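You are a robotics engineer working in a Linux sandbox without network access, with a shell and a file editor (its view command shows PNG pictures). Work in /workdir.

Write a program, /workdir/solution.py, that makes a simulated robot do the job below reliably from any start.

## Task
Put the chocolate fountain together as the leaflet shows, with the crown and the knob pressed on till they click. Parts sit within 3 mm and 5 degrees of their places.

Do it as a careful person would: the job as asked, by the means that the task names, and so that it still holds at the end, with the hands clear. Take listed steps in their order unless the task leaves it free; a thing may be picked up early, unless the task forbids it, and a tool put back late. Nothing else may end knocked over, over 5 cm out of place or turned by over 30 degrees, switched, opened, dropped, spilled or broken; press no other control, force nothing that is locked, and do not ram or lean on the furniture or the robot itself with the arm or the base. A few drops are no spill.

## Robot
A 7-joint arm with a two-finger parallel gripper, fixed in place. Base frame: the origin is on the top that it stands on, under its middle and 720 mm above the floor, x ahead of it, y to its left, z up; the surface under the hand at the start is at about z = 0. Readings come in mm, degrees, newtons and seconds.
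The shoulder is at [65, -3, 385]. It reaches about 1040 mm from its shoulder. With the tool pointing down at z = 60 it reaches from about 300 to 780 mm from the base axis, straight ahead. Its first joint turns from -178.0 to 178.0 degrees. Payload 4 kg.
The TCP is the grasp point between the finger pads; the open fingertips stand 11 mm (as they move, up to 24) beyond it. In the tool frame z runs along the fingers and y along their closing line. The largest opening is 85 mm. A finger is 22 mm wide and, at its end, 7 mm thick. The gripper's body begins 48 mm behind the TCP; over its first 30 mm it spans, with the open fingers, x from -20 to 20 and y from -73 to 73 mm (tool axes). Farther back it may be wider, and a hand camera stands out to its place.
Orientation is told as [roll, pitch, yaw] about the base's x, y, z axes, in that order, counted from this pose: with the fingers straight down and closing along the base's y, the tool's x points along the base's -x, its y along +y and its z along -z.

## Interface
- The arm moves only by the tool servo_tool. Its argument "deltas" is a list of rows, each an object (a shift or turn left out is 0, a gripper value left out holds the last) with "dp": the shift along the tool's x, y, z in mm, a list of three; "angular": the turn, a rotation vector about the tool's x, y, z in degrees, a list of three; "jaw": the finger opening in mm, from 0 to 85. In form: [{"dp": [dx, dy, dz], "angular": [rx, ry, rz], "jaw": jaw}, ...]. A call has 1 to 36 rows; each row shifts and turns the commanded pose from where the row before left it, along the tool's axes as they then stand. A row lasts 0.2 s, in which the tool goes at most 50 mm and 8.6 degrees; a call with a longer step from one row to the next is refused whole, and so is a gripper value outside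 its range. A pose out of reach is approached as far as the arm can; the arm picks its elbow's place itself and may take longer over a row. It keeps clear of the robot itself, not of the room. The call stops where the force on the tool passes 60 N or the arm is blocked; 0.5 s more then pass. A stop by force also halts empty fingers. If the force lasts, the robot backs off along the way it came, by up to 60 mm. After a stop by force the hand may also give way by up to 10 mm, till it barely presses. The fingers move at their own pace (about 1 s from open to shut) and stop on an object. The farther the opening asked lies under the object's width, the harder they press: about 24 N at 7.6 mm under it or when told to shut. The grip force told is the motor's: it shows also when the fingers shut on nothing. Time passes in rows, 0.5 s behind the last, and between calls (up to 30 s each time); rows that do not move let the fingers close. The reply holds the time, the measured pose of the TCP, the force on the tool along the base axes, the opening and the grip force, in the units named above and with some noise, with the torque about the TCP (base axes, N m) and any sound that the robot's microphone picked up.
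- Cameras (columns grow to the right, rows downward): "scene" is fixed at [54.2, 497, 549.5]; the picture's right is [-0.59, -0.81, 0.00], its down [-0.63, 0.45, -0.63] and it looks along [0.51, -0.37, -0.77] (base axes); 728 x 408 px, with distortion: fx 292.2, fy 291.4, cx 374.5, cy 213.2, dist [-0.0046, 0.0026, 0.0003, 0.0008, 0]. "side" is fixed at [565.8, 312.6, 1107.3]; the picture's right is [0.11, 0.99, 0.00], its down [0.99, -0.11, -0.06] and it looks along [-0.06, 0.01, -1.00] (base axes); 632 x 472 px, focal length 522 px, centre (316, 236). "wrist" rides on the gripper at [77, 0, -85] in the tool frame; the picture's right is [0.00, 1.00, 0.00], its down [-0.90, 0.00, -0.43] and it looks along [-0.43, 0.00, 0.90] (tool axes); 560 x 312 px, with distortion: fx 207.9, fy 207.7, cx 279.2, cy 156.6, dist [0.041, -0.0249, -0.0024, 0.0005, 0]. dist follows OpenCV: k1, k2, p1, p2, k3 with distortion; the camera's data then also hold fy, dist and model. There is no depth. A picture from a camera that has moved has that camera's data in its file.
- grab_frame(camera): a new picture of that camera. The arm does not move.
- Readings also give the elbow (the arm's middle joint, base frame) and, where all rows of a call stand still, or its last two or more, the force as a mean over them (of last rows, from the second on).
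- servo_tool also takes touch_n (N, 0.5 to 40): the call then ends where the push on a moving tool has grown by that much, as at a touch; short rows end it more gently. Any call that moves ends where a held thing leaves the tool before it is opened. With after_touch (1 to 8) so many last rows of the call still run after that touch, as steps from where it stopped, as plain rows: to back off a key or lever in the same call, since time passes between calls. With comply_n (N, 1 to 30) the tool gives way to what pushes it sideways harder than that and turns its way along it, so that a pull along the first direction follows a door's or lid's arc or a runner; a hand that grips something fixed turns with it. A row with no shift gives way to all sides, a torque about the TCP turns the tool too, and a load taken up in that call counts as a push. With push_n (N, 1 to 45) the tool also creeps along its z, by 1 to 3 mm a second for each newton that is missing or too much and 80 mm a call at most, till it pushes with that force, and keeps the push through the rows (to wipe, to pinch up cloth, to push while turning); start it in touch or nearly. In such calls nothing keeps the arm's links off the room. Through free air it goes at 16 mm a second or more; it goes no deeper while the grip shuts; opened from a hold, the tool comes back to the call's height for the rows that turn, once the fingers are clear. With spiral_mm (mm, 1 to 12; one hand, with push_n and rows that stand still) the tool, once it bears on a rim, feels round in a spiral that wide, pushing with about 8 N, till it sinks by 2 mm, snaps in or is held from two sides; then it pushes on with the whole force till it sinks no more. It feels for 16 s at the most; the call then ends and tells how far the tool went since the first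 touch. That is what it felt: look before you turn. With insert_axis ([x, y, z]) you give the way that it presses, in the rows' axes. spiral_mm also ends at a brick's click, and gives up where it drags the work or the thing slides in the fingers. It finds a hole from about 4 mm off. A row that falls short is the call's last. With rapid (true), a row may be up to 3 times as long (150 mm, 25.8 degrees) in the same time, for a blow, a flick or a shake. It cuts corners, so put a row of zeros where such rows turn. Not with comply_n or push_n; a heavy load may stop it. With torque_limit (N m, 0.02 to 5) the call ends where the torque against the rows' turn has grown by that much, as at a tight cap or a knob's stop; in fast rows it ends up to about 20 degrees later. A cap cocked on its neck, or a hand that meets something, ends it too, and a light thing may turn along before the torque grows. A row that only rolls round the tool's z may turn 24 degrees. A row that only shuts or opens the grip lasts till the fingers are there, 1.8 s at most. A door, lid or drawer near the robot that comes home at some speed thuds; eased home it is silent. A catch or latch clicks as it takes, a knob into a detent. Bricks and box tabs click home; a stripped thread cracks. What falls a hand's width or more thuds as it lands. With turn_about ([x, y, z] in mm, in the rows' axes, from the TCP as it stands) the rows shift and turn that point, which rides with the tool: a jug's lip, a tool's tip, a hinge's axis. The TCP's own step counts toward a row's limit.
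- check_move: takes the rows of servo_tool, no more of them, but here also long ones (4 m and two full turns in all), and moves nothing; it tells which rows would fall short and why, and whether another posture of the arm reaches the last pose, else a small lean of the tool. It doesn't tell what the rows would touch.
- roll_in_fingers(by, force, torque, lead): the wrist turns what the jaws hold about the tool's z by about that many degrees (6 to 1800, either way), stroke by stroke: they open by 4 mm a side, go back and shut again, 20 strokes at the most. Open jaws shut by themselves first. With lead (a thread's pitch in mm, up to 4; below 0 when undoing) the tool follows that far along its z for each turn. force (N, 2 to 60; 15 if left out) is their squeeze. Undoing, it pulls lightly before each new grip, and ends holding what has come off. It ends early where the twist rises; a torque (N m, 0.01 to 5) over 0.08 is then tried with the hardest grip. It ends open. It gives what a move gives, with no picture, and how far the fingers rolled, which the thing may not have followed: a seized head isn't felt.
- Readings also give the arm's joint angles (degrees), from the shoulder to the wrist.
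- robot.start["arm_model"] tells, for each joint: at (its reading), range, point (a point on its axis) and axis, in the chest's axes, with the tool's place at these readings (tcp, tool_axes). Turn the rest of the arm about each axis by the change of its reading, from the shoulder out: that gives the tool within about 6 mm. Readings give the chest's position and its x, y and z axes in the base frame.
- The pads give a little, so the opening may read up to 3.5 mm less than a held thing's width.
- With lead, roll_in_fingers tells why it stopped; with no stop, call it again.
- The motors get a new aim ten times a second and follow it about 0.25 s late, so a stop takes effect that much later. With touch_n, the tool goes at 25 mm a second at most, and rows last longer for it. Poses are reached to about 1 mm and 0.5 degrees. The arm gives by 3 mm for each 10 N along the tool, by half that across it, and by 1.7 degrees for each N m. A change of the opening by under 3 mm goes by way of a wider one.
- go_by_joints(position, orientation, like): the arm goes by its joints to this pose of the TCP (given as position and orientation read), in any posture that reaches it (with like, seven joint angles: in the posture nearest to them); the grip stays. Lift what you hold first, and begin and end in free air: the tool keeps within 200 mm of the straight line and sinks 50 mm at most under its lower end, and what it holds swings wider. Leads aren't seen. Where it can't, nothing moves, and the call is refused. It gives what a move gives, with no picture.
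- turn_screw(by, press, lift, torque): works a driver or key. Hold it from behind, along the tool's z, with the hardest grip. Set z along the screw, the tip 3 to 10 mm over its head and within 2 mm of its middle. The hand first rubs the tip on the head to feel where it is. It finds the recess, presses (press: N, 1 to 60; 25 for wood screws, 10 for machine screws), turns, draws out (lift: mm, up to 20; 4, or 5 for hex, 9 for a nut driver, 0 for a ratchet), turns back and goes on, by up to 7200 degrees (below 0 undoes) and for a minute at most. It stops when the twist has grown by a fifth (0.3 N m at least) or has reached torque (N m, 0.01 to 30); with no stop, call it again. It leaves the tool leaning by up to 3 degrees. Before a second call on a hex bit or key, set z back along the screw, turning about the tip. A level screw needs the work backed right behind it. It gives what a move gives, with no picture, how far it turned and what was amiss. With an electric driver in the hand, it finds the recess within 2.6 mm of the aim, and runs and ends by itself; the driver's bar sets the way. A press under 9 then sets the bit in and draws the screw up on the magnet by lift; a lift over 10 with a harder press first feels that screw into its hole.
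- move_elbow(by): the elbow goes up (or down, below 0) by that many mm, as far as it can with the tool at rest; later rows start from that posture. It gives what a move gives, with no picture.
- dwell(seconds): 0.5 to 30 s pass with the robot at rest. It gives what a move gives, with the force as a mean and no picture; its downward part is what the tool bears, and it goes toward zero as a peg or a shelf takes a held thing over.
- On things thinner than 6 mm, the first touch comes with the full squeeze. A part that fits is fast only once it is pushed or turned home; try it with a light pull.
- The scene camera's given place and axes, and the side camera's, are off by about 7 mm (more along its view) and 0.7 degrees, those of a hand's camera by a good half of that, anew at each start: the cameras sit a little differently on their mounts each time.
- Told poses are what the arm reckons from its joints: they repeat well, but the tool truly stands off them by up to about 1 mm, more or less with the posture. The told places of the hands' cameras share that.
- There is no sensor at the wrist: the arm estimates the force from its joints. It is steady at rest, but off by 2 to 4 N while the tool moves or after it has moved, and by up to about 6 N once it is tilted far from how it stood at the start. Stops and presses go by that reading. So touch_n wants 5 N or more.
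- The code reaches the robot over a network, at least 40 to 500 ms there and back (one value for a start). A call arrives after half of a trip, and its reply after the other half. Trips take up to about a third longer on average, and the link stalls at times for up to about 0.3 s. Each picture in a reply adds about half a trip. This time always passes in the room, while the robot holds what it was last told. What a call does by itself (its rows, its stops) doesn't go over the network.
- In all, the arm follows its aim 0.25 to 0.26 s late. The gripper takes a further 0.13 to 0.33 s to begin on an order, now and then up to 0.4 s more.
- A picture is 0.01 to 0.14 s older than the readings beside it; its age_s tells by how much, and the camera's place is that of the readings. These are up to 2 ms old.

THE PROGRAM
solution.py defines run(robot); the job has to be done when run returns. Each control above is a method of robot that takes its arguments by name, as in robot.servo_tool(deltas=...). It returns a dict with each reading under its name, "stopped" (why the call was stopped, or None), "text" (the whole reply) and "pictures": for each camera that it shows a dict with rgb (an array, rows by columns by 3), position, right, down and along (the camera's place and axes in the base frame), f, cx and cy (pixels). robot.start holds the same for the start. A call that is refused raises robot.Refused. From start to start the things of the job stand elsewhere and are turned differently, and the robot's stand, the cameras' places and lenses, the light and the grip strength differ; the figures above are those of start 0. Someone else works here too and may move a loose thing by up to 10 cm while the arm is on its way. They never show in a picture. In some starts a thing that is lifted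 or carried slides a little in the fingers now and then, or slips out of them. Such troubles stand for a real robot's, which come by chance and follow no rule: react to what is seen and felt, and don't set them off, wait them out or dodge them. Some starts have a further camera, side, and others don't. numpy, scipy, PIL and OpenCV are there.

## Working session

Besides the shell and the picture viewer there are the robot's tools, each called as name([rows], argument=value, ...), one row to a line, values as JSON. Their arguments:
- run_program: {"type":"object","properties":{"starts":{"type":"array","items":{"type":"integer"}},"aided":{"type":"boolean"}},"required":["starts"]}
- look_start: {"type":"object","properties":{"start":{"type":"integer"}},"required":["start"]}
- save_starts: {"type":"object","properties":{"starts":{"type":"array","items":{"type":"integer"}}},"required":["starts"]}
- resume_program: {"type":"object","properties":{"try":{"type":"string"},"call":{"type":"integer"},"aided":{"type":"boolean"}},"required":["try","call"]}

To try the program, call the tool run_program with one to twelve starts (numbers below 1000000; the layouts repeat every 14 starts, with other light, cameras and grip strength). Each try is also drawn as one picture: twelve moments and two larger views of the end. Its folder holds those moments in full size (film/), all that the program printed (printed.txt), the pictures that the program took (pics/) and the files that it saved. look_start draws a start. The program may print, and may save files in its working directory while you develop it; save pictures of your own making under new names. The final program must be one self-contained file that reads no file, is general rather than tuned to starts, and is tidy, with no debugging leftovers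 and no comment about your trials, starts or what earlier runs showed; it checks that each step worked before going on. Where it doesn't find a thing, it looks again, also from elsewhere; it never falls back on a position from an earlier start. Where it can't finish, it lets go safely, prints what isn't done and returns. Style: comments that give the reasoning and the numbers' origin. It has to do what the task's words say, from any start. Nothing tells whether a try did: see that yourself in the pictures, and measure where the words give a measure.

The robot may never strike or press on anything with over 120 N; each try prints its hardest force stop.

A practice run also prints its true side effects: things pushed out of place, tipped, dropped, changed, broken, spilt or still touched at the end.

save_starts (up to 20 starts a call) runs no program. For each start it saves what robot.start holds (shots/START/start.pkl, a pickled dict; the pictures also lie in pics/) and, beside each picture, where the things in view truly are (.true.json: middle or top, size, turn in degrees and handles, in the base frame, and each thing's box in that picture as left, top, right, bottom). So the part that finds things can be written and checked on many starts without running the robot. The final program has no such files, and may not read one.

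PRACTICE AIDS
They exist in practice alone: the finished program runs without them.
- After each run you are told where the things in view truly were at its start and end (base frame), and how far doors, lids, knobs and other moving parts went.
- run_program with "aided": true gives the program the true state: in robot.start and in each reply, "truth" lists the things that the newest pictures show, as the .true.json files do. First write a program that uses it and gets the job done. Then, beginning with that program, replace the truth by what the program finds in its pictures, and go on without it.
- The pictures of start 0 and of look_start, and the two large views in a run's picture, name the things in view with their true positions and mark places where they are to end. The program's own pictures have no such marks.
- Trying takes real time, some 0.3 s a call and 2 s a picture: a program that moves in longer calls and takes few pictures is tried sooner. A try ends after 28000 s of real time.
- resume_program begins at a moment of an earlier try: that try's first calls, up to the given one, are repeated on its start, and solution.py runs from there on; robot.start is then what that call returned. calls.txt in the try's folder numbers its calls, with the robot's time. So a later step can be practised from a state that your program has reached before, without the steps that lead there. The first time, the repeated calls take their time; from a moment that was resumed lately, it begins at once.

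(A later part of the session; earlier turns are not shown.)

```bash
cd /workdir && cat src/p7_job.py
```

```text
def viewpoint(target, azimuth, lean, distance):
    """The tool pose at which the camera looks at the target from that distance."""
    R = hand(azimuth, lean)
    return Pose(target - R @ CAMERA(UP * distance), R)


def grip_pose(name, pose, azimuth):
    """The tool pose that takes a part at that pose, with the camera's side toward the azimuth."""
    step = STEPS[name]
    R = hand(azimuth, step.lean)
    # A leaning hand takes the part with the lower corner of its pads, 7 mm from their middle.
    grip = Pose(UP * step.hold - R @ [-7 * (step.lean > 30), 0, fingertip(step.width)], R)
    return Pose(pose.p, turn(turn_between(UP, pose.axis))) * grip


def holding(in_hand, place, azimuth):
    """The tool pose that holds a part upright with its underside at that place."""
    R = hand(azimuth)
    R = turn(turn_between(R @ in_hand.axis, UP)) @ R
    return Pose(place - R @ in_hand.p, R)


def backed_off(grip, by):
    """A grip's pose drawn back upward in the plane of the pads, so that they pass along the part."""
    way = UP - grip.R[:, 1] * grip.R[2, 1]
    return grip.shifted(by * way / np.linalg.norm(way))


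def elbow_room(pose):
    """How near the wrist comes to the shoulder at this pose or on the way up from it."""
    x, y, z = pose(-UP * WRIST) - SHOULDER
    return np.linalg.norm([x, y, max(z, 0)])


def strain(pose):
    """A cost for a wrist that is much twisted, or near the ends of its reach (240 to 735 mm from the shoulder)."""
    wrist = pose(-UP * WRIST) - SHOULDER
    twist = wrap(azimuth_of(-pose.R[:, 1]) - 90 - azimuth_of(wrist))
    beyond = max(np.linalg.norm(wrist) - 690, 270 - elbow_room(pose), 0)
    return (beyond / 2.5) ** 2 + (twist / 25) ** 2 + (max(abs(twist) - 100, 0) / 2) ** 2


def poses_along(route):
    return [a.turned(s * turn_from(a.R, b.R)).shifted(s * (b.p - a.p))
            for a, b in zip(route, route[1:]) for s in np.linspace(0, 1, 20)]


AZIMUTHS = range(-150, 210, 10)
PLAY = 18  # the fingers open this much wider than a part, to pass it on both sides


class Job:
    def __init__(self, robot):
        self.arm, self.scene = Arm(robot), Scene()
        self.mishaps = (Trouble, robot.Refused)
        self.rack = {}       # where each part stood at first: flat and free once it is taken
        self.board = 0.0     # the direction of the blue board, and so of the square peg that the auger stands on
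        self.taken_at = 0.0  # the hand's azimuth when it took the part

    # ------------------------------------------------------------------ getting about

    def feel(self, goal, **options):
        """A move that may end at a touch. Tells whether it got to the goal."""
        arm, scene = self.arm, self.scene
        arrived = arm.go(goal, **options)
        name = scene.held
        if name and ('left the tool' in (arm.stopped or '') or arm.width < max(STEPS[name].width - 5, 1)):
            scene.loose[name], scene.held = Pose([*(arm.tool * scene.in_hand).p[:2], BOARD]), None
            arm.grip(STEPS[name].width + PLAY)  # the fingers may have shut on the tower instead
            raise Trouble(f'the {name} slipped out of the fingers')
        if arrived and np.linalg.norm(goal.p - arm.tool.p) > 15:
            raise Trouble('the arm fell short of its goal')
        return arrived

    def move(self, goal, **options):
        """A move through free air."""
        if not self.feel(goal, **options):
            raise Trouble(f'the arm was stopped: {self.arm.stopped}')

    def load(self):
        """Points on the held part, in the tool frame."""
        scene = self.scene
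        return scene.in_hand(SHAPES[scene.held].skin) if scene.held else np.zeros((0, 3))

    def raised(self, pose, height=CLEAR - 12):
        """The pose, lifted till the hand and its load are above that height: by default, above the fountain."""
        lowest = min(pose(np.r_[HAND_BODY, self.load()])[:, 2].min(), pose.p[2] - 25)
        return pose.shifted(UP * max(height - lowest, 0))

    def route(self, goal, height=CLEAR - 12):
        """Up, across and not down again. The hand turns the way that keeps the last joint off its stops."""
        start, goal = self.raised(self.arm.tool, height), self.raised(goal, height)
        headings = []
        for pose in (start, goal):
            bearing = azimuth_of(pose.p - SHOULDER)
            headings.append(bearing + wrap(azimuth_of(-pose.R[:, 1]) - 90 - bearing))
        route = [start, goal]
        if abs(headings[1] - headings[0]) > 160:
            route.insert(1, Pose((start.p + goal.p) / 2, turn(UP * (headings[1] - headings[0]) / 2) @ start.R))
        if height < CLEAR + 100 and min(map(elbow_room, poses_along(route))) < 260:  # it would fold the arm up
            return self.route(goal, height + 20)
        return route

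    def is_free(self, route):
        return not any(self.scene.crowding(pose, self.arm.width, load=self.load()) for pose in poses_along(route))

    def travel(self, goal, jaw=None):
        """Go to above the goal. A part is carried no higher than need be, so that it can't fall far."""
        route = self.route(goal)
        if self.scene.held:
            route = next(filter(self.is_free, (self.route(goal, height) for height in range(110, 250, 30))), route)
        pace = 32 if self.scene.held else 48
        if route[0].p[2] > self.arm.tool.p[2] + 3:
            self.move(route[0], pace=pace)
        for pose in route[1:]:
            self.move(pose, pace=pace, jaw=jaw)

    def look_from(self, pose):
        """A picture from that pose, or from as little above it as there is room."""
        while self.scene.crowding(pose, 85, load=self.load()) and pose.p[2] < self.raised(pose).p[2]:
            pose = pose.shifted(UP * 20)
        self.travel(pose, jaw=None if self.scene.held else 85)
        if self.arm.tool.p[2] > pose.p[2] + 3:
            self.move(pose)
        return self.arm.look()

    # ------------------------------------------------------------------ finding things

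    def survey(self):
        """Look over the table, learn how the camera sits on the hand, and find all parts."""
        arm, scene = self.arm, self.scene
        arm.step(UP * max(380 - arm.tool.p[2], 1), jaw=85)  # the hand may start above the leaflet
        views = [((410, 650, 20), 60, 30, 360), ((410, 650, 20), 130, 25, 360), ((400, 360, 40), 45, 10, 340),
                 ((440, 60, 20), 90, 0, 360), ((440, 60, 20), 0, 10, 400)]
        views = [viewpoint(np.array(target, float), *rest) for target, *rest in views]
        arm.swing_to(views[0])
        pictures = [arm.look()]
        for pose in views[1:]:
            self.travel(pose)
            pictures.append(arm.look())
        # The large rings can be told apart even before the camera's place is known.
        rings = ('basin', 'largest tier', 'large tier', 'small tier')
        self.learn_mount([(SHAPES[name], pose) for name in rings
                          for _, pose in scan(SHAPES[name], Pose(UP * BOARD), pictures, *AREA, slack=4)[:1]], pictures)
        # Larger parts first: the places they take are then ruled out for the smaller ones.
        for name in (*rings, 'base', 'tower', 'smallest tier', 'crown', 'knob', 'auger'):
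            if not scene.search(name, pictures):
                self.look_for(name)
        self.board = board_turn(pictures, scene.loose['auger'].p)
        self.rack = dict(scene.loose)
        # From afar a shift of the camera looks like a turn; close views with the hand turned part the two.
        pictures += [self.look_from(Pose(scene.loose['basin'].p + UP * 95, hand(azimuth))) for azimuth in (-75, 15, 105)]
        self.learn_mount([(SHAPES[name], pose) for name, pose in scene.loose.items() if name not in WHITE], pictures)

    def learn_mount(self, sightings, pictures):
        for _ in range(2):
            self.arm.mount, sightings = calibrate(sightings, pictures, self.arm.mount)
            for picture in pictures:
                picture.set_mount(self.arm.mount)

    def look_over(self, place, aside=0, twist=0):
        """A picture of a place on the table from high above, and from so many mm to the side."""
        place, bearing = place * [1, 1, 0], azimuth_of(place - SHOULDER)
        far = flat_distance(place, SHOULDER)
        pose = viewpoint(place, bearing + twist, np.clip((far - 450) / 10, 10, 35), 380)
        return self.look_from(self.raised(pose.shifted(heading(bearing + 90) * aside)))

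    def look_for(self, name, near=None):
        """Find a part that is not where it was: look round its last place, then over the whole table."""
        if near is not None and self.look_round(name, near):
            return
        for twist in (25, -25):
            pictures = [self.look_over(np.array([430.0, y, 0]), twist=twist) for y in range(-20, 800, 150)]
            if self.scene.search(name, pictures):
                return
            if name != 'base' and self.scene.base and self.scene.search_fallen(name, pictures):
                if self.look_round(name, self.scene.loose[name].p):
                    return
        raise Trouble(f'the {name} is nowhere to be seen')

    def look_round(self, name, near):
        """Three views side by side, so that heights can be told. A part is moved or bounces 140 mm at most."""
        pictures = [self.look_over(near, aside) for aside in (-110, 0, 110)]
        area = near[:2] - 140, near[:2] + 140
        return self.scene.search(name, pictures, area) if name == 'base' else self.scene.search_fallen(name, pictures, area)

    def inspect_fountain(self):
        """Measure the fountain from close above: its axis by the widest part, its turn by the console."""
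        scene = self.scene
        for _ in range(3):
            pictures = [self.look_from(Pose(scene.base([25, 0, 160]), hand(azimuth_of(scene.base.R[:, 0]))))]
            if scene.sight_fountain('basin' if scene.built else 'base', pictures):
                scene.sight_fountain('base', pictures, spread=0.2)
                return
            self.look_for('base', scene.base.p)
        raise Trouble('the fountain is not to be seen from above')

    def has_moved(self, name, pictures):
        """Measure a loose part again; if it is gone from its place, find it anew and say so."""
        scene = self.scene
        before = scene.loose[name]
        pose = scene.sight(name, before, pictures[-1:])
        if pose is None:
            self.look_for(name, before.p)
            return True
        scene.loose[name] = len(pictures) > 1 and scene.sight(name, pose, pictures, 1) or pose
        return flat_distance(pose.p, before.p) > 8

    # ------------------------------------------------------------------ taking a part

    def placing_azimuths(self, name, taken_at):
        """Round parts go on at any azimuth; the auger's square socket must meet the shaft."""
        if name != 'auger':
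            return AZIMUTHS
        return taken_at + wrap(azimuth_of(self.scene.base.R[:, 0]) - self.board, 90) + np.array([0, -90, 90])

    def placing_cost(self, name, in_hand, azimuth):
        scene, step = self.scene, STEPS[name]
        pose = holding(in_hand, scene.home(name).p, azimuth)
        cost = scene.crowding(pose, step.width + PLAY, name) + strain(pose) + strain(pose.shifted(UP * step.stations[0]))
        if name in ('basin', 'auger', 'knob'):  # keep the console in view: past the basin it shows only aslant
            cost += ((abs(wrap(azimuth - azimuth_of(scene.base.R[:, 0]))) - 30 * (name == 'basin')) / 5) ** 2
        return cost

    def choose_azimuth(self, name):
        """The hand's azimuth for taking a part that leaves most room and is within reach."""
        pose = self.scene.loose[name]

        def cost(azimuth):
            grip = grip_pose(name, pose, azimuth)
            total = self.scene.crowding(grip, STEPS[name].width + PLAY, name) + strain(grip) + strain(self.raised(grip))
            if name == 'auger':
                total += min(self.placing_cost(name, grip.inverse() * pose, a) for a in self.placing_azimuths(name, azimuth))
            return total

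        for azimuth in sorted(AZIMUTHS, key=cost)[:12]:
            grip = grip_pose(name, pose, azimuth)
            if self.arm.reaches(self.route(grip) + [grip]):
                return azimuth
        raise Trouble(f'the {name} is out of reach')

    def fetch(self, name):
        """Take a part, and look before each stage that it still stands there."""
        arm, scene, step = self.arm, self.scene, STEPS[name]
        for attempt in range(6):
            azimuth = self.choose_azimuth(name)

            def grip(back=0):
                return backed_off(grip_pose(name, scene.loose[name], azimuth), back)

            self.travel(grip(50), jaw=85)
            pictures = [arm.look()]
            # The two tall parts could have been moved into the hand's way.
            tall = [n for n in ('tower', 'auger') if not attempt and n != name and scene.in_plain_view(n, pictures[0])]
            if any(self.has_moved(n, pictures) for n in (name, *tall)):
                continue
            self.move(grip(50), jaw=step.width + PLAY)
            pictures = [arm.look()]
            if self.has_moved(name, pictures):
                continue
            if not (self.feel(grip(12), pace=10, touch=10) and self.feel(grip(), pace=5, touch=10)):
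                self.move(backed_off(arm.tool, 30))
                continue
            pictures.append(arm.look())
            if self.has_moved(name, pictures):
                continue
            if np.linalg.norm(grip().p - arm.tool.p) > 1.2:
                self.feel(grip(), pace=3, touch=10)
            arm.grip(0)
            if abs(arm.width - step.width) > 2.5:
                arm.grip(step.width + PLAY)
                continue
            in_hand = arm.tool.inverse() * scene.loose[name]
            in_hand.p[1] = grip().inverse()(scene.loose.pop(name).p)[1]  # the fingers have pushed it to their middle
            scene.held, scene.in_hand, self.taken_at = name, in_hand, azimuth
            self.move(arm.tool.shifted(UP * 25), pace=8)
            return
        raise Trouble(f'the {name} could not be gripped')

    def let_go(self):
        """Let go of a part that stands on something, and draw the hand back."""
        arm, scene = self.arm, self.scene
        self.move(arm.tool.shifted(UP * 2.5))  # take the load off, so that the fingers don't drag the part
        arm.grip(STEPS[scene.held].width + PLAY)
        scene.loose[scene.held], scene.held = arm.tool * scene.in_hand, None
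        self.move(backed_off(arm.tool, 60), pace=15)

    def put_back(self):
        """Set the held part down where it stood at first."""
        scene = self.scene
        opening = STEPS[scene.held].width + PLAY
        poses = [holding(scene.in_hand, self.rack[scene.held].p, azimuth) for azimuth in AZIMUTHS]
        pose = min(poses, key=lambda p: scene.crowding(p, opening) + strain(p) + strain(self.raised(p)))
        self.travel(pose.shifted(UP * 45))
        if self.feel(pose.shifted(UP * 45), pace=25, touch=10):
            self.feel(pose.shifted(-UP * 15), pace=5, touch=7)
        self.let_go()

    # ------------------------------------------------------------------ putting it in its place

    def over_seat(self, azimuth, height, offset=np.zeros(3)):
        """The tool pose that holds the part upright, that far above its seat."""
        scene = self.scene
        return holding(scene.in_hand, scene.home(scene.held).p + UP * height + offset, azimuth)

    def line_up(self, azimuth, stations):
        """Come down station by station, looking at the part and at its place."""
        scene, name = self.scene, self.scene.held
        for height in stations:
            first = height == STEPS[name].stations[0]
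            if not self.feel(self.over_seat(azimuth, height), pace=25, touch=None if first else 8):
                self.move(self.arm.tool.shifted(UP * 8))
            pictures, before = [self.arm.look()], scene.base
            scene.sight_held(pictures[0])
            if name == 'basin':  # it hides the base but for the console's tip, which is enough for a check
                seen = scene.sight_fountain('base', pictures) and flat_distance(scene.base.p, before.p) < 5
                scene.base = before
            else:
                seen = any(scene.sight_fountain(guide, pictures, 2) for guide in (STEPS[name].guide, 'basin'))
            if name == 'auger':
                scene.sight_fountain('base', pictures, spread=0.2)
            if first and not seen:
                raise Trouble('the fountain is not where it was')

    def lower(self, azimuth, offset):
        """Lower the part till it bears on something, and tell how far above its seat that is."""
        arm, scene, step = self.arm, self.scene, STEPS[self.scene.held]
        free = self.feel(self.over_seat(azimuth, step.enters + 5, offset), pace=4, touch=7)
        for height in (3.5, 2):  # joints stick a little: each correction on the way down takes out most of the rest
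            goal = self.over_seat(azimuth, step.enters + height, offset)
            if free and flat_distance(goal.p, arm.tool.p) > 0.35:
                free = self.feel(goal, touch=7)
        # 7 N is just above the noise of the force reading; a catch takes 12 N. The arm gives 0.3 mm a newton.
        if free and self.feel(self.over_seat(azimuth, -8, offset), pace=3, touch=12 if step.clicks else 7):
            raise Trouble(f'the {scene.held} met nothing at its place')
        gap = (arm.tool * scene.in_hand).p[2] - scene.home(scene.held).p[2]
        if not self.is_fast(scene.held) and gap < step.enters - 2:  # started, but not clicked: press harder
            self.feel(arm.tool.shifted(-UP * (gap + 6)), pace=2, touch=10)
            gap = (arm.tool * scene.in_hand).p[2] - scene.home(scene.held).p[2]
        return gap

    def is_fast(self, name):
        """Whether a part that has to click has been heard to do so."""
        return not STEPS[name].clicks or 'snap' in self.arm.heard or 'click' in self.arm.heard

    def install(self):
        """Bring the held part to its place, let go of it there and look whether it stays."""
        arm, scene, name = self.arm, self.scene, self.scene.held
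        step = STEPS[name]
        azimuth = min(self.placing_azimuths(name, self.taken_at), key=lambda a: self.placing_cost(name, scene.in_hand, a))
        self.travel(self.over_seat(azimuth, step.stations[0]))
        self.line_up(azimuth, step.stations)
        # If it rests on a rim, look again and try again, then 1 and 2 mm to each side.
        offsets = [np.zeros(3)] * 2 + [r * heading(azimuth + a) for r in (1, 2) for a in (0, 180, 90, 270)]
        twist, twists = 0, [9, -9, 18, -18, 27, -27, 36, -36, 45]
        while True:
            gap = self.lower(azimuth + twist, offsets[0])
            if gap < 2.5 and self.is_fast(name):
                break
            if name == 'auger' and gap < step.enters - 1.5 and twists:  # in the socket's mouth, but not square to it
                twist = twists.pop(0)
            else:
                offsets.pop(0)
            self.move(arm.tool.shifted(UP * (step.stations[-1] - min(gap, step.enters) + 2)), pace=6)
            if not offsets:
                raise Trouble(f'the {name} does not go home')
            self.line_up(azimuth + twist, step.stations[-1:])
        self.let_go()
        fit = scene.fit(name, scene.home(name), [arm.look()], freedom((1.2, 1.2, 1), (1, 1, 0)))
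        if fit.quality < 0.2:  # steel shows poorly against steel
            raise Trouble(f'the {name} is not to be seen at its place')
        scene.loose[name] = fit.pose

    def fit_part(self, name):
        """Fit one part. After a mishap, find out anew where the fountain and the part are, and try again."""
        scene = self.scene
        self.arm.heard, reason = '', None
        for _ in range(6):
            try:
                if reason:
                    if scene.held not in (None, 'auger'):  # the auger hides nothing, and can't stand by itself
                        self.put_back()
                    self.inspect_fountain()
                    if not scene.held:
                        self.look_for(name, scene.loose[name].p)
                if scene.held or not (scene.is_home(name, scene.loose[name]) and self.is_fast(name)):
                    if not scene.held:
                        self.fetch(name)
                    self.install()
                if scene.is_home(name, scene.loose[name]):
                    del scene.loose[name]
                    scene.built.append(name)
                    return
                raise Trouble(f'the {name} does not sit right')
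            except self.mishaps as mishap:
                reason = mishap
                print(f'{name}: {mishap}')
        raise Trouble(reason)

    def run(self):
        try:
            self.survey()
            self.inspect_fountain()
            for name in STEPS:
                self.fit_part(name)
        except self.mishaps as mishap:
            print(f'Giving up: {mishap}. Not fitted:', ', '.join(n for n in STEPS if n not in self.scene.built))
        try:
            if self.scene.held:
                self.put_back()
            self.move(self.raised(self.arm.tool))
        except self.mishaps as mishap:
            self.arm.grip(85)
            print(f'The hand is not clear: {mishap}')


def run(robot):
    Job(robot).run()
```

```bash
cd /workdir && cat src/p1_geom.py src/p3_vision.py src/p3z_shapes.py
```

```text
from dataclasses import dataclass

import cv2
import numpy as np
from scipy.spatial.transform import Rotation

UP = np.array([0.0, 0.0, 1.0])


class Pose:
    """A place p and the axes R (as columns) of a frame."""

    def __init__(self, p, R=np.eye(3)):
        self.p, self.R = np.array(p, float), np.array(R, float)

    def __call__(self, points):
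        return np.asarray(points, float) @ self.R.T + self.p

    def __mul__(self, other):
        return Pose(self(other.p), self.R @ other.R)

    def inverse(self):
        return Pose(-self.p @ self.R, self.R.T)

    def shifted(self, by):
        return Pose(self.p + by, self.R)

    def turned(self, by, about=None):
        """Turned by a rotation vector (degrees, outer axes) about a point, or about its own place."""
        about = self.p if about is None else about
        return Pose(about + turn(by) @ (self.p - about), turn(by) @ self.R)

    @property
    def axis(self):
        return self.R[:, 2]


def turn(vector):
    return Rotation.from_rotvec(np.array(vector, float), degrees=True).as_matrix()


def turn_between(a, b):
    """The shortest turn (rotation vector, degrees) that brings the unit vector a onto b."""
    normal = np.cross(a, b)
    return normal * angle_between(a, b) / max(np.linalg.norm(normal), 1e-9)


def angle_between(a, b):
    return np.degrees(np.arctan2(np.linalg.norm(np.cross(a, b)), a @ b))


def tilt_of(pose):
    return angle_between(pose.axis, UP)


def heading(azimuth):
    return np.array([np.cos(np.radians(azimuth)), np.sin(np.radians(azimuth)), 0.0])


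def azimuth_of(vector):
    return np.degrees(np.arctan2(vector[1], vector[0]))


def wrap(angle, period=360):
    return (angle + period / 2) % period - period / 2


def flat_distance(a, b):
    return np.linalg.norm((np.asarray(a) - b)[..., :2], axis=-1)


def fingertip(width):
    """How far the fingertips stand beyond the TCP: they swing on 57 mm links, from 11 (open) to 24."""
    return 24 - 57 + np.sqrt(57 ** 2 - (width / 2 - 6) ** 2)


def finger_blocks(width):
    """Corner points (tool frame) of convex blocks that enclose the fingers and the palm."""
    y, z = width / 2, fingertip(width)
    outlines = [(11, [(y, z), (y + 7.5, z), (y + 14, z - 38), (y, z - 38)]),
                (19.5, [(y + 1, z - 42), (y + 10, z - 37), (y + 20, z - 48), (22, -80), (6, -74)]),
                (13, [(y + 2, z - 38), (y + 14, z - 38), (y + 32, z - 48), (70, -85), (20, -85)]),
                (30, [(0, -63), (30, -63), (30, -90), (0, -90)])]
    return [np.array([(a * half, side * y, z) for y, z in outline for a in (-1, 1)])
            for half, outline in outlines for side in (-1, 1)]


def turn_from(a, b):
    """The turn (rotation vector, degrees, outer axes) that brings the axes a onto b."""
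    return Rotation.from_matrix(b @ a.T).as_rotvec(degrees=True)


class Picture:
    """One picture of the wrist camera; `mount` is that camera's error on the hand (3 shifts, 3 turns)."""

    def __init__(self, data, tool, width, mount):
        self.tool, self.width = tool, width
        u, _, vt = np.linalg.svd(np.array([data['right'], data['down'], data['along']], float).T)
        self.told = Pose(data['position'], u @ vt)
        self.focal = np.array([data['f'], data.get('fy', data['f'])])
        self.centre = np.array([data['cx'], data['cy']])
        self.dist = np.array(data.get('dist', np.zeros(5)), float)
        rgb = cv2.GaussianBlur(data['rgb'].astype(np.float32), (0, 0), 0.6)
        self.rgb = rgb / np.median(rgb)  # so that bright and dim rooms look alike
        # Each pixel's edge, as a vector at twice the edge's angle (so that its sign doesn't count).
        gx, gy = (cv2.Sobel(self.rgb, -1, *order) / 8 for order in ((1, 0), (0, 1)))
        power = np.sum(gx * gx + gy * gy, 2) + (0.05 * (self.rgb.mean(2) + 0.3)) ** 2
        self.grain = np.dstack([np.sum(gx * gx - gy * gy, 2), np.sum(2 * gx * gy, 2)]) / power[..., None]
        self.grain = cv2.GaussianBlur(self.grain, (0, 0), 0.7)
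        self.set_mount(mount)

    def set_mount(self, mount):
        self.camera = self.told * Pose(mount[:3], turn(mount[3:]))
        self.free = np.zeros(self.rgb.shape[:2], np.uint8)
        self.free[4:-4, 4:-4] = 1
        for block in finger_blocks(self.width):
            hull = cv2.convexHull(self.project(self.tool(block), distort=False).astype(np.int32))
            cv2.fillConvexPoly(self.free, hull, 0)
        self.free = cv2.erode(self.free, np.ones((4, 4), np.uint8))

    def project(self, points, camera=None, distort=True):
        q = (camera or self.camera).inverse()(points)
        xy = q[..., :2] / np.maximum(q[..., 2:], 1.0)
        if distort:
            k1, k2, p1, p2, k3 = self.dist
            x, y = xy[..., 0], xy[..., 1]
            r2 = np.minimum(x * x + y * y, 2.6)  # the lens model holds only out to the picture's corners
            gain = 1 + r2 * (k1 + r2 * (k2 + r2 * k3))
            near = r2 < 2.6
            xy = np.stack([x * gain + near * (2 * p1 * x * y + p2 * (r2 + 2 * x * x)),
                           y * gain + near * (2 * p2 * x * y + p1 * (r2 + 2 * y * y))], -1)
        return np.clip(xy * self.focal + self.centre, -3000, 3000)

    def sample(self, layer, uv, mode=cv2.INTER_LINEAR):
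        uv = np.asarray(uv, np.float32)
        rows = uv.reshape(len(uv), -1, 2)
        return cv2.remap(layer, rows, None, mode).reshape(uv.shape[:-1] + layer.shape[2:])

    def shows(self, uv):
        return self.sample(self.free, uv, cv2.INTER_NEAREST) > 0


class Shape:
    """A part that is round about its z axis, with the origin in the middle of its underside.

    section: (radius, height) corners of its cut, which hides what lies behind it.
    rings: (radius, height) of the circles that show as edges.
    sides: pairs of such corners; the cone between them shows as a silhouette.
    """

    def __init__(self, section, rings, sides=()):
        self.section = np.array(section, float)
        self.section[:, 1] += 1e-3 * np.arange(len(section))  # so that no face is exactly flat
        self.rings, self.sides = rings, sides
        self.radius, self.height = np.max(section, axis=0)
        self.middle = UP * self.height / 2
        corners = [np.linspace(a, b, int(np.hypot(*(b - a)) / 14) + 2) for a, b in zip(self.section, self.section[1:])]
        self.skin = np.array([r * heading(a) + z * UP for r, z in np.concatenate(corners) for a in range(0, 360, 30)])

    def distance(self, points):
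        """About how far the nearest of these points (own frame) is from the part, with its hollows filled."""
        r, z = self.section.T
        beyond = np.maximum(np.hypot(points[:, :1], points[:, 1:2]) - r, points[:, 2:] - z)
        return np.maximum(beyond, -points[:, 2:]).min()

    def hides(self, points, eye):
        """Which points (own frame) lie behind the part: each ray to the eye is cut with each cone."""
        ray = eye - points
        ray /= np.linalg.norm(ray, axis=1, keepdims=True)
        (r0, z0), (r1, z1) = self.section[:-1].T, self.section[1:].T
        slope = (r1 - r0) / (z1 - z0)
        at, grow = r0 + slope * (points[:, 2:] - z0), slope * ray[:, 2:]
        a = np.sum(ray[:, :2] ** 2, 1)[:, None] - grow ** 2
        b = np.sum(ray[:, :2] * points[:, :2], 1)[:, None] - at * grow
        c = np.sum(points[:, :2] ** 2, 1)[:, None] - at ** 2
        hidden = np.zeros(len(points), bool)
        with np.errstate(all='ignore'):
            for sign in (-1, 1):
                t = (-b + sign * np.sqrt(b * b - a * c)) / a
                along = (points[:, 2:] + t * ray[:, 2:] - z0) / (z1 - z0)
                hidden |= np.any((t > 1.5) & (along >= 0) & (along <= 1), axis=1)
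        return hidden

    def edges(self, eye):
        """Points on the edges as seen from the eye (own frame), their directions, and which edge each is on."""
        spacing = np.linalg.norm(eye - self.middle) / 70  # about 3 pixels
        points, tangents = [], []
        for r, z in self.rings:
            a = np.linspace(0, 2 * np.pi, int(np.clip(2 * np.pi * r / spacing, 16, 90)), endpoint=False)
            points.append(np.c_[r * np.cos(a), r * np.sin(a), z + 0 * a])
            tangents.append(np.c_[-np.sin(a), np.cos(a), 0 * a])
        for (r0, z0), (r1, z1) in self.sides:
            # The rays graze the cone where its radius, continued to the eye's height, is the eye's foot.
            graze = (r0 + (r1 - r0) * (eye[2] - z0) / (z1 - z0)) / max(np.hypot(eye[0], eye[1]), 1e-6)
            line = np.zeros((0, 6))
            for sign in (-1, 1) if abs(graze) < 0.95 else ():
                out = heading(azimuth_of(eye) + sign * np.degrees(np.arccos(graze)))
                a, b = r0 * out + z0 * UP, r1 * out + z1 * UP
                seen = np.linalg.norm(np.cross(b - a, eye - a)) / np.linalg.norm(eye - a)
                s = np.linspace(0, 1, int(seen / spacing) + 3)[1:-1, None]
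                line = np.r_[line, np.c_[a + s * (b - a), 0 * s + (b - a) / np.linalg.norm(b - a)]]
            points.append(line[:, :3])
            tangents.append(line[:, 3:])
        label = np.repeat(np.arange(len(points)), [len(p) for p in points])
        return np.concatenate(points), np.concatenate(tangents), label


class Base(Shape):
    """The motor housing, and the console that stands out from it along its x: a box with rounded edges."""

    FRONT, SIDE, TOP, ROUND = 137.3, 35.5, 29.7, 8.0

    def distance(self, points):
        x, y, z = points.T
        return min(super().distance(points), np.max([-x, x - self.FRONT, abs(y) - self.SIDE, z - self.TOP], 0).min())

    def edges(self, eye):
        points, tangents, label = super().edges(eye)
        x, y = self.FRONT - self.ROUND, self.SIDE - self.ROUND
        for z, up in ((self.TOP - self.ROUND, UP), (self.ROUND, -UP)):
            for a, b, out in (((78, y, z), (x, y, z), heading(90)), ((78, -y, z), (x, -y, z), heading(-90)),
                              ((x, -y, z), (x, y, z), heading(0))):
                a, b = np.array(a), np.array(b)
                normal = np.cross(b - a, eye - a)
                normal *= np.sign(normal @ out) / np.linalg.norm(normal)
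                if normal @ up > 0:  # the rays graze this edge's rounding
                    s = np.linspace(0.05, 0.95, 20)[:, None]
                    points = np.r_[points, a + s * (b - a) + self.ROUND * normal]
                    tangents = np.r_[tangents, 0 * s + (b - a) / np.linalg.norm(b - a)]
                    label = np.r_[label, np.full(len(s), -1)]
        return points, tangents, label


class Trace:
    """A part's visible edge points in one picture, and the picture's edges along the normal of each."""

    STEP = 0.5  # pixels

    def __init__(self, shape, pose, picture, reach, others=()):
        self.picture = picture
        points, tangents, label = shape.edges(pose.inverse()(picture.camera.p))
        uv = picture.project(pose(points))
        along = picture.project(pose(points + 0.1 * tangents)) - uv
        seen = ~shape.hides(points, pose.inverse()(picture.camera.p))
        whole = max(seen.sum(), 1)
        seen &= picture.shows(uv)
        for body, at in others:
            seen &= ~body.hides(at.inverse()(pose(points)), at.inverse()(picture.camera.p))
        self.share = seen.sum() / whole
        along = along[seen] / np.maximum(np.linalg.norm(along[seen], axis=1, keepdims=True), 1e-9)
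        self.points, self.label, self.uv = points[seen], label[seen], uv[seen]
        self.normal = along[:, ::-1] * [1, -1]
        self.offsets = np.arange(-np.ceil(reach) - 2, np.ceil(reach) + 2.1, self.STEP)
        self.strength = np.zeros((len(self.uv), len(self.offsets)))
        if len(self.uv):
            grid = (self.uv[:, None, None] + self.offsets[:, None, None] * self.normal[:, None, None]
                    + np.array([-1.5, 0, 1.5])[:, None] * along[:, None, None])
            tone = picture.sample(picture.rgb, grid, cv2.INTER_CUBIC)
            across = np.linalg.norm(np.gradient(tone.mean(2), self.STEP, axis=1), axis=2)
            lengthwise = np.linalg.norm(tone[:, :, 2] - tone[:, :, 0], axis=2) / 3
            self.strength = across * picture.shows(grid[:, :, 1])
            grain = 0.035 * (tone.mean((2, 3)) + 0.3)
            # An edge counts as far as it stands out from the grain and runs the right way.
            self.merit = self.strength ** 2 / (self.strength ** 2 + (3 * lengthwise) ** 2 + grain ** 2)
            self.peak = np.zeros_like(self.strength, bool)
            s = self.strength
            self.peak[:, 1:-1] = (s[:, 1:-1] > s[:, :-2]) & (s[:, 1:-1] >= s[:, 2:]) & (s[:, :-2] * s[:, 2:] > 0)
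        else:
            self.merit, self.peak = self.strength, self.strength > 0

    def shift(self, pose, camera=None):
        """How far (pixels) each point lies along its normal when the part has this pose."""
        return np.sum((self.picture.project(pose(self.points), camera) - self.uv) * self.normal, 1)

    def match(self, shift, spread):
        """For each point the best edge near its shifted place: the edge's offset and its merit."""
        score = self.peak * self.merit * np.exp(-0.5 * ((self.offsets - shift[:, None]) / spread) ** 2)
        rows, k = np.arange(len(score)), np.clip(score.argmax(1), 1, len(self.offsets) - 2)
        a, b, c = (self.strength[rows, k + d] for d in (-1, 0, 1))
        fine = np.clip(0.5 * (c - a) / np.maximum(2 * b - a - c, 1e-9), -0.5, 0.5)
        return self.offsets[k] + fine * self.STEP, self.merit[rows, k] * (score[rows, k] > 0.003)


def tier(rim, collar):
    bore = collar - 3.45
    return Shape([(bore, 0), (rim, 0), (rim - 1.5, 3), (0.4 * collar + 0.6 * rim, 11), (collar, 16), (collar, 25), (bore, 25), (bore, 16)],
                 [(rim, -0.3), (rim - 0.9, 3.4), (collar, 25), (bore, 25)])


SHAPES = {
    'base': Base([(74, 0), (74, 6), (71, 8), (67, 53), (66, 59), (7.7, 59), (7.7, 70), (4, 71), (4, 85), (0, 85)],
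                  [(66.05, 59), (67.1, 53.6)]),
    'basin': Shape([(8, 0), (62, 0), (76, 12), (86.5, 35.8), (83.2, 35.8), (74, 14), (60, 4), (13, 4), (13, 11), (8, 11), (8, 0)],
                   [(86.5, 35.8), (83.1, 35.9), (7.8, 11.4)]),
    'auger': Shape([(0, 0), (8.5, 0), (8.5, 16), (11, 18), (11, 128), (5, 130), (5, 165.5), (0, 165.5)],
                   [(4.3, 165.6), (8.8, 0)], [((5.1, 136), (5.1, 165)), ((12, 20), (12, 126)), ((9, 0), (9, 14))]),
    'tower': Shape([(13.5, 0), (27, 0), (27, 49), (24.5, 51), (24.5, 77), (22, 79), (22, 105), (19.5, 107), (19.5, 133), (17, 135), (16.55, 164.8), (13.45, 164.8), (13.5, 0)],
                   [(16.55, 164.8), (13.45, 164.8), (19.3, 133.5), (21.85, 105.5), (24.4, 77.5), (27.1, 48.8), (27, -0.3)],
                   [((16.9, 135), (16.9, 165)), ((19.4, 107), (19.4, 133)), ((21.9, 79), (21.9, 105)), ((24.4, 51), (24.4, 77)), ((26.9, 0), (26.9, 49))]),
    'largest tier': tier(62, 27.9), 'large tier': tier(53, 25.4), 'small tier': tier(44, 22.9), 'smallest tier': tier(35, 20.4),
    'crown': Shape([(17.5, 0), (20, 0), (20, 12), (26.8, 23.8), (24.3, 24), (15.8, 13), (13.5, 13), (13.5, 8), (17.5, 8), (17.5, 0)],
                   [(26.8, 23.7), (24.25, 24.1), (15.8, 13.1), (13.45, 13), (20.25, 0)], [((20.1, 0), (20.1, 12))]),
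    'knob': Shape([(0, 0), (12.8, 0), (12.8, 12), (11.3, 19.3), (0, 19.3)], [(11.3, 19.3), (12.7, 0)], [((12.8, 0), (12.8, 12))]),
}
BOARD = 8.0
```

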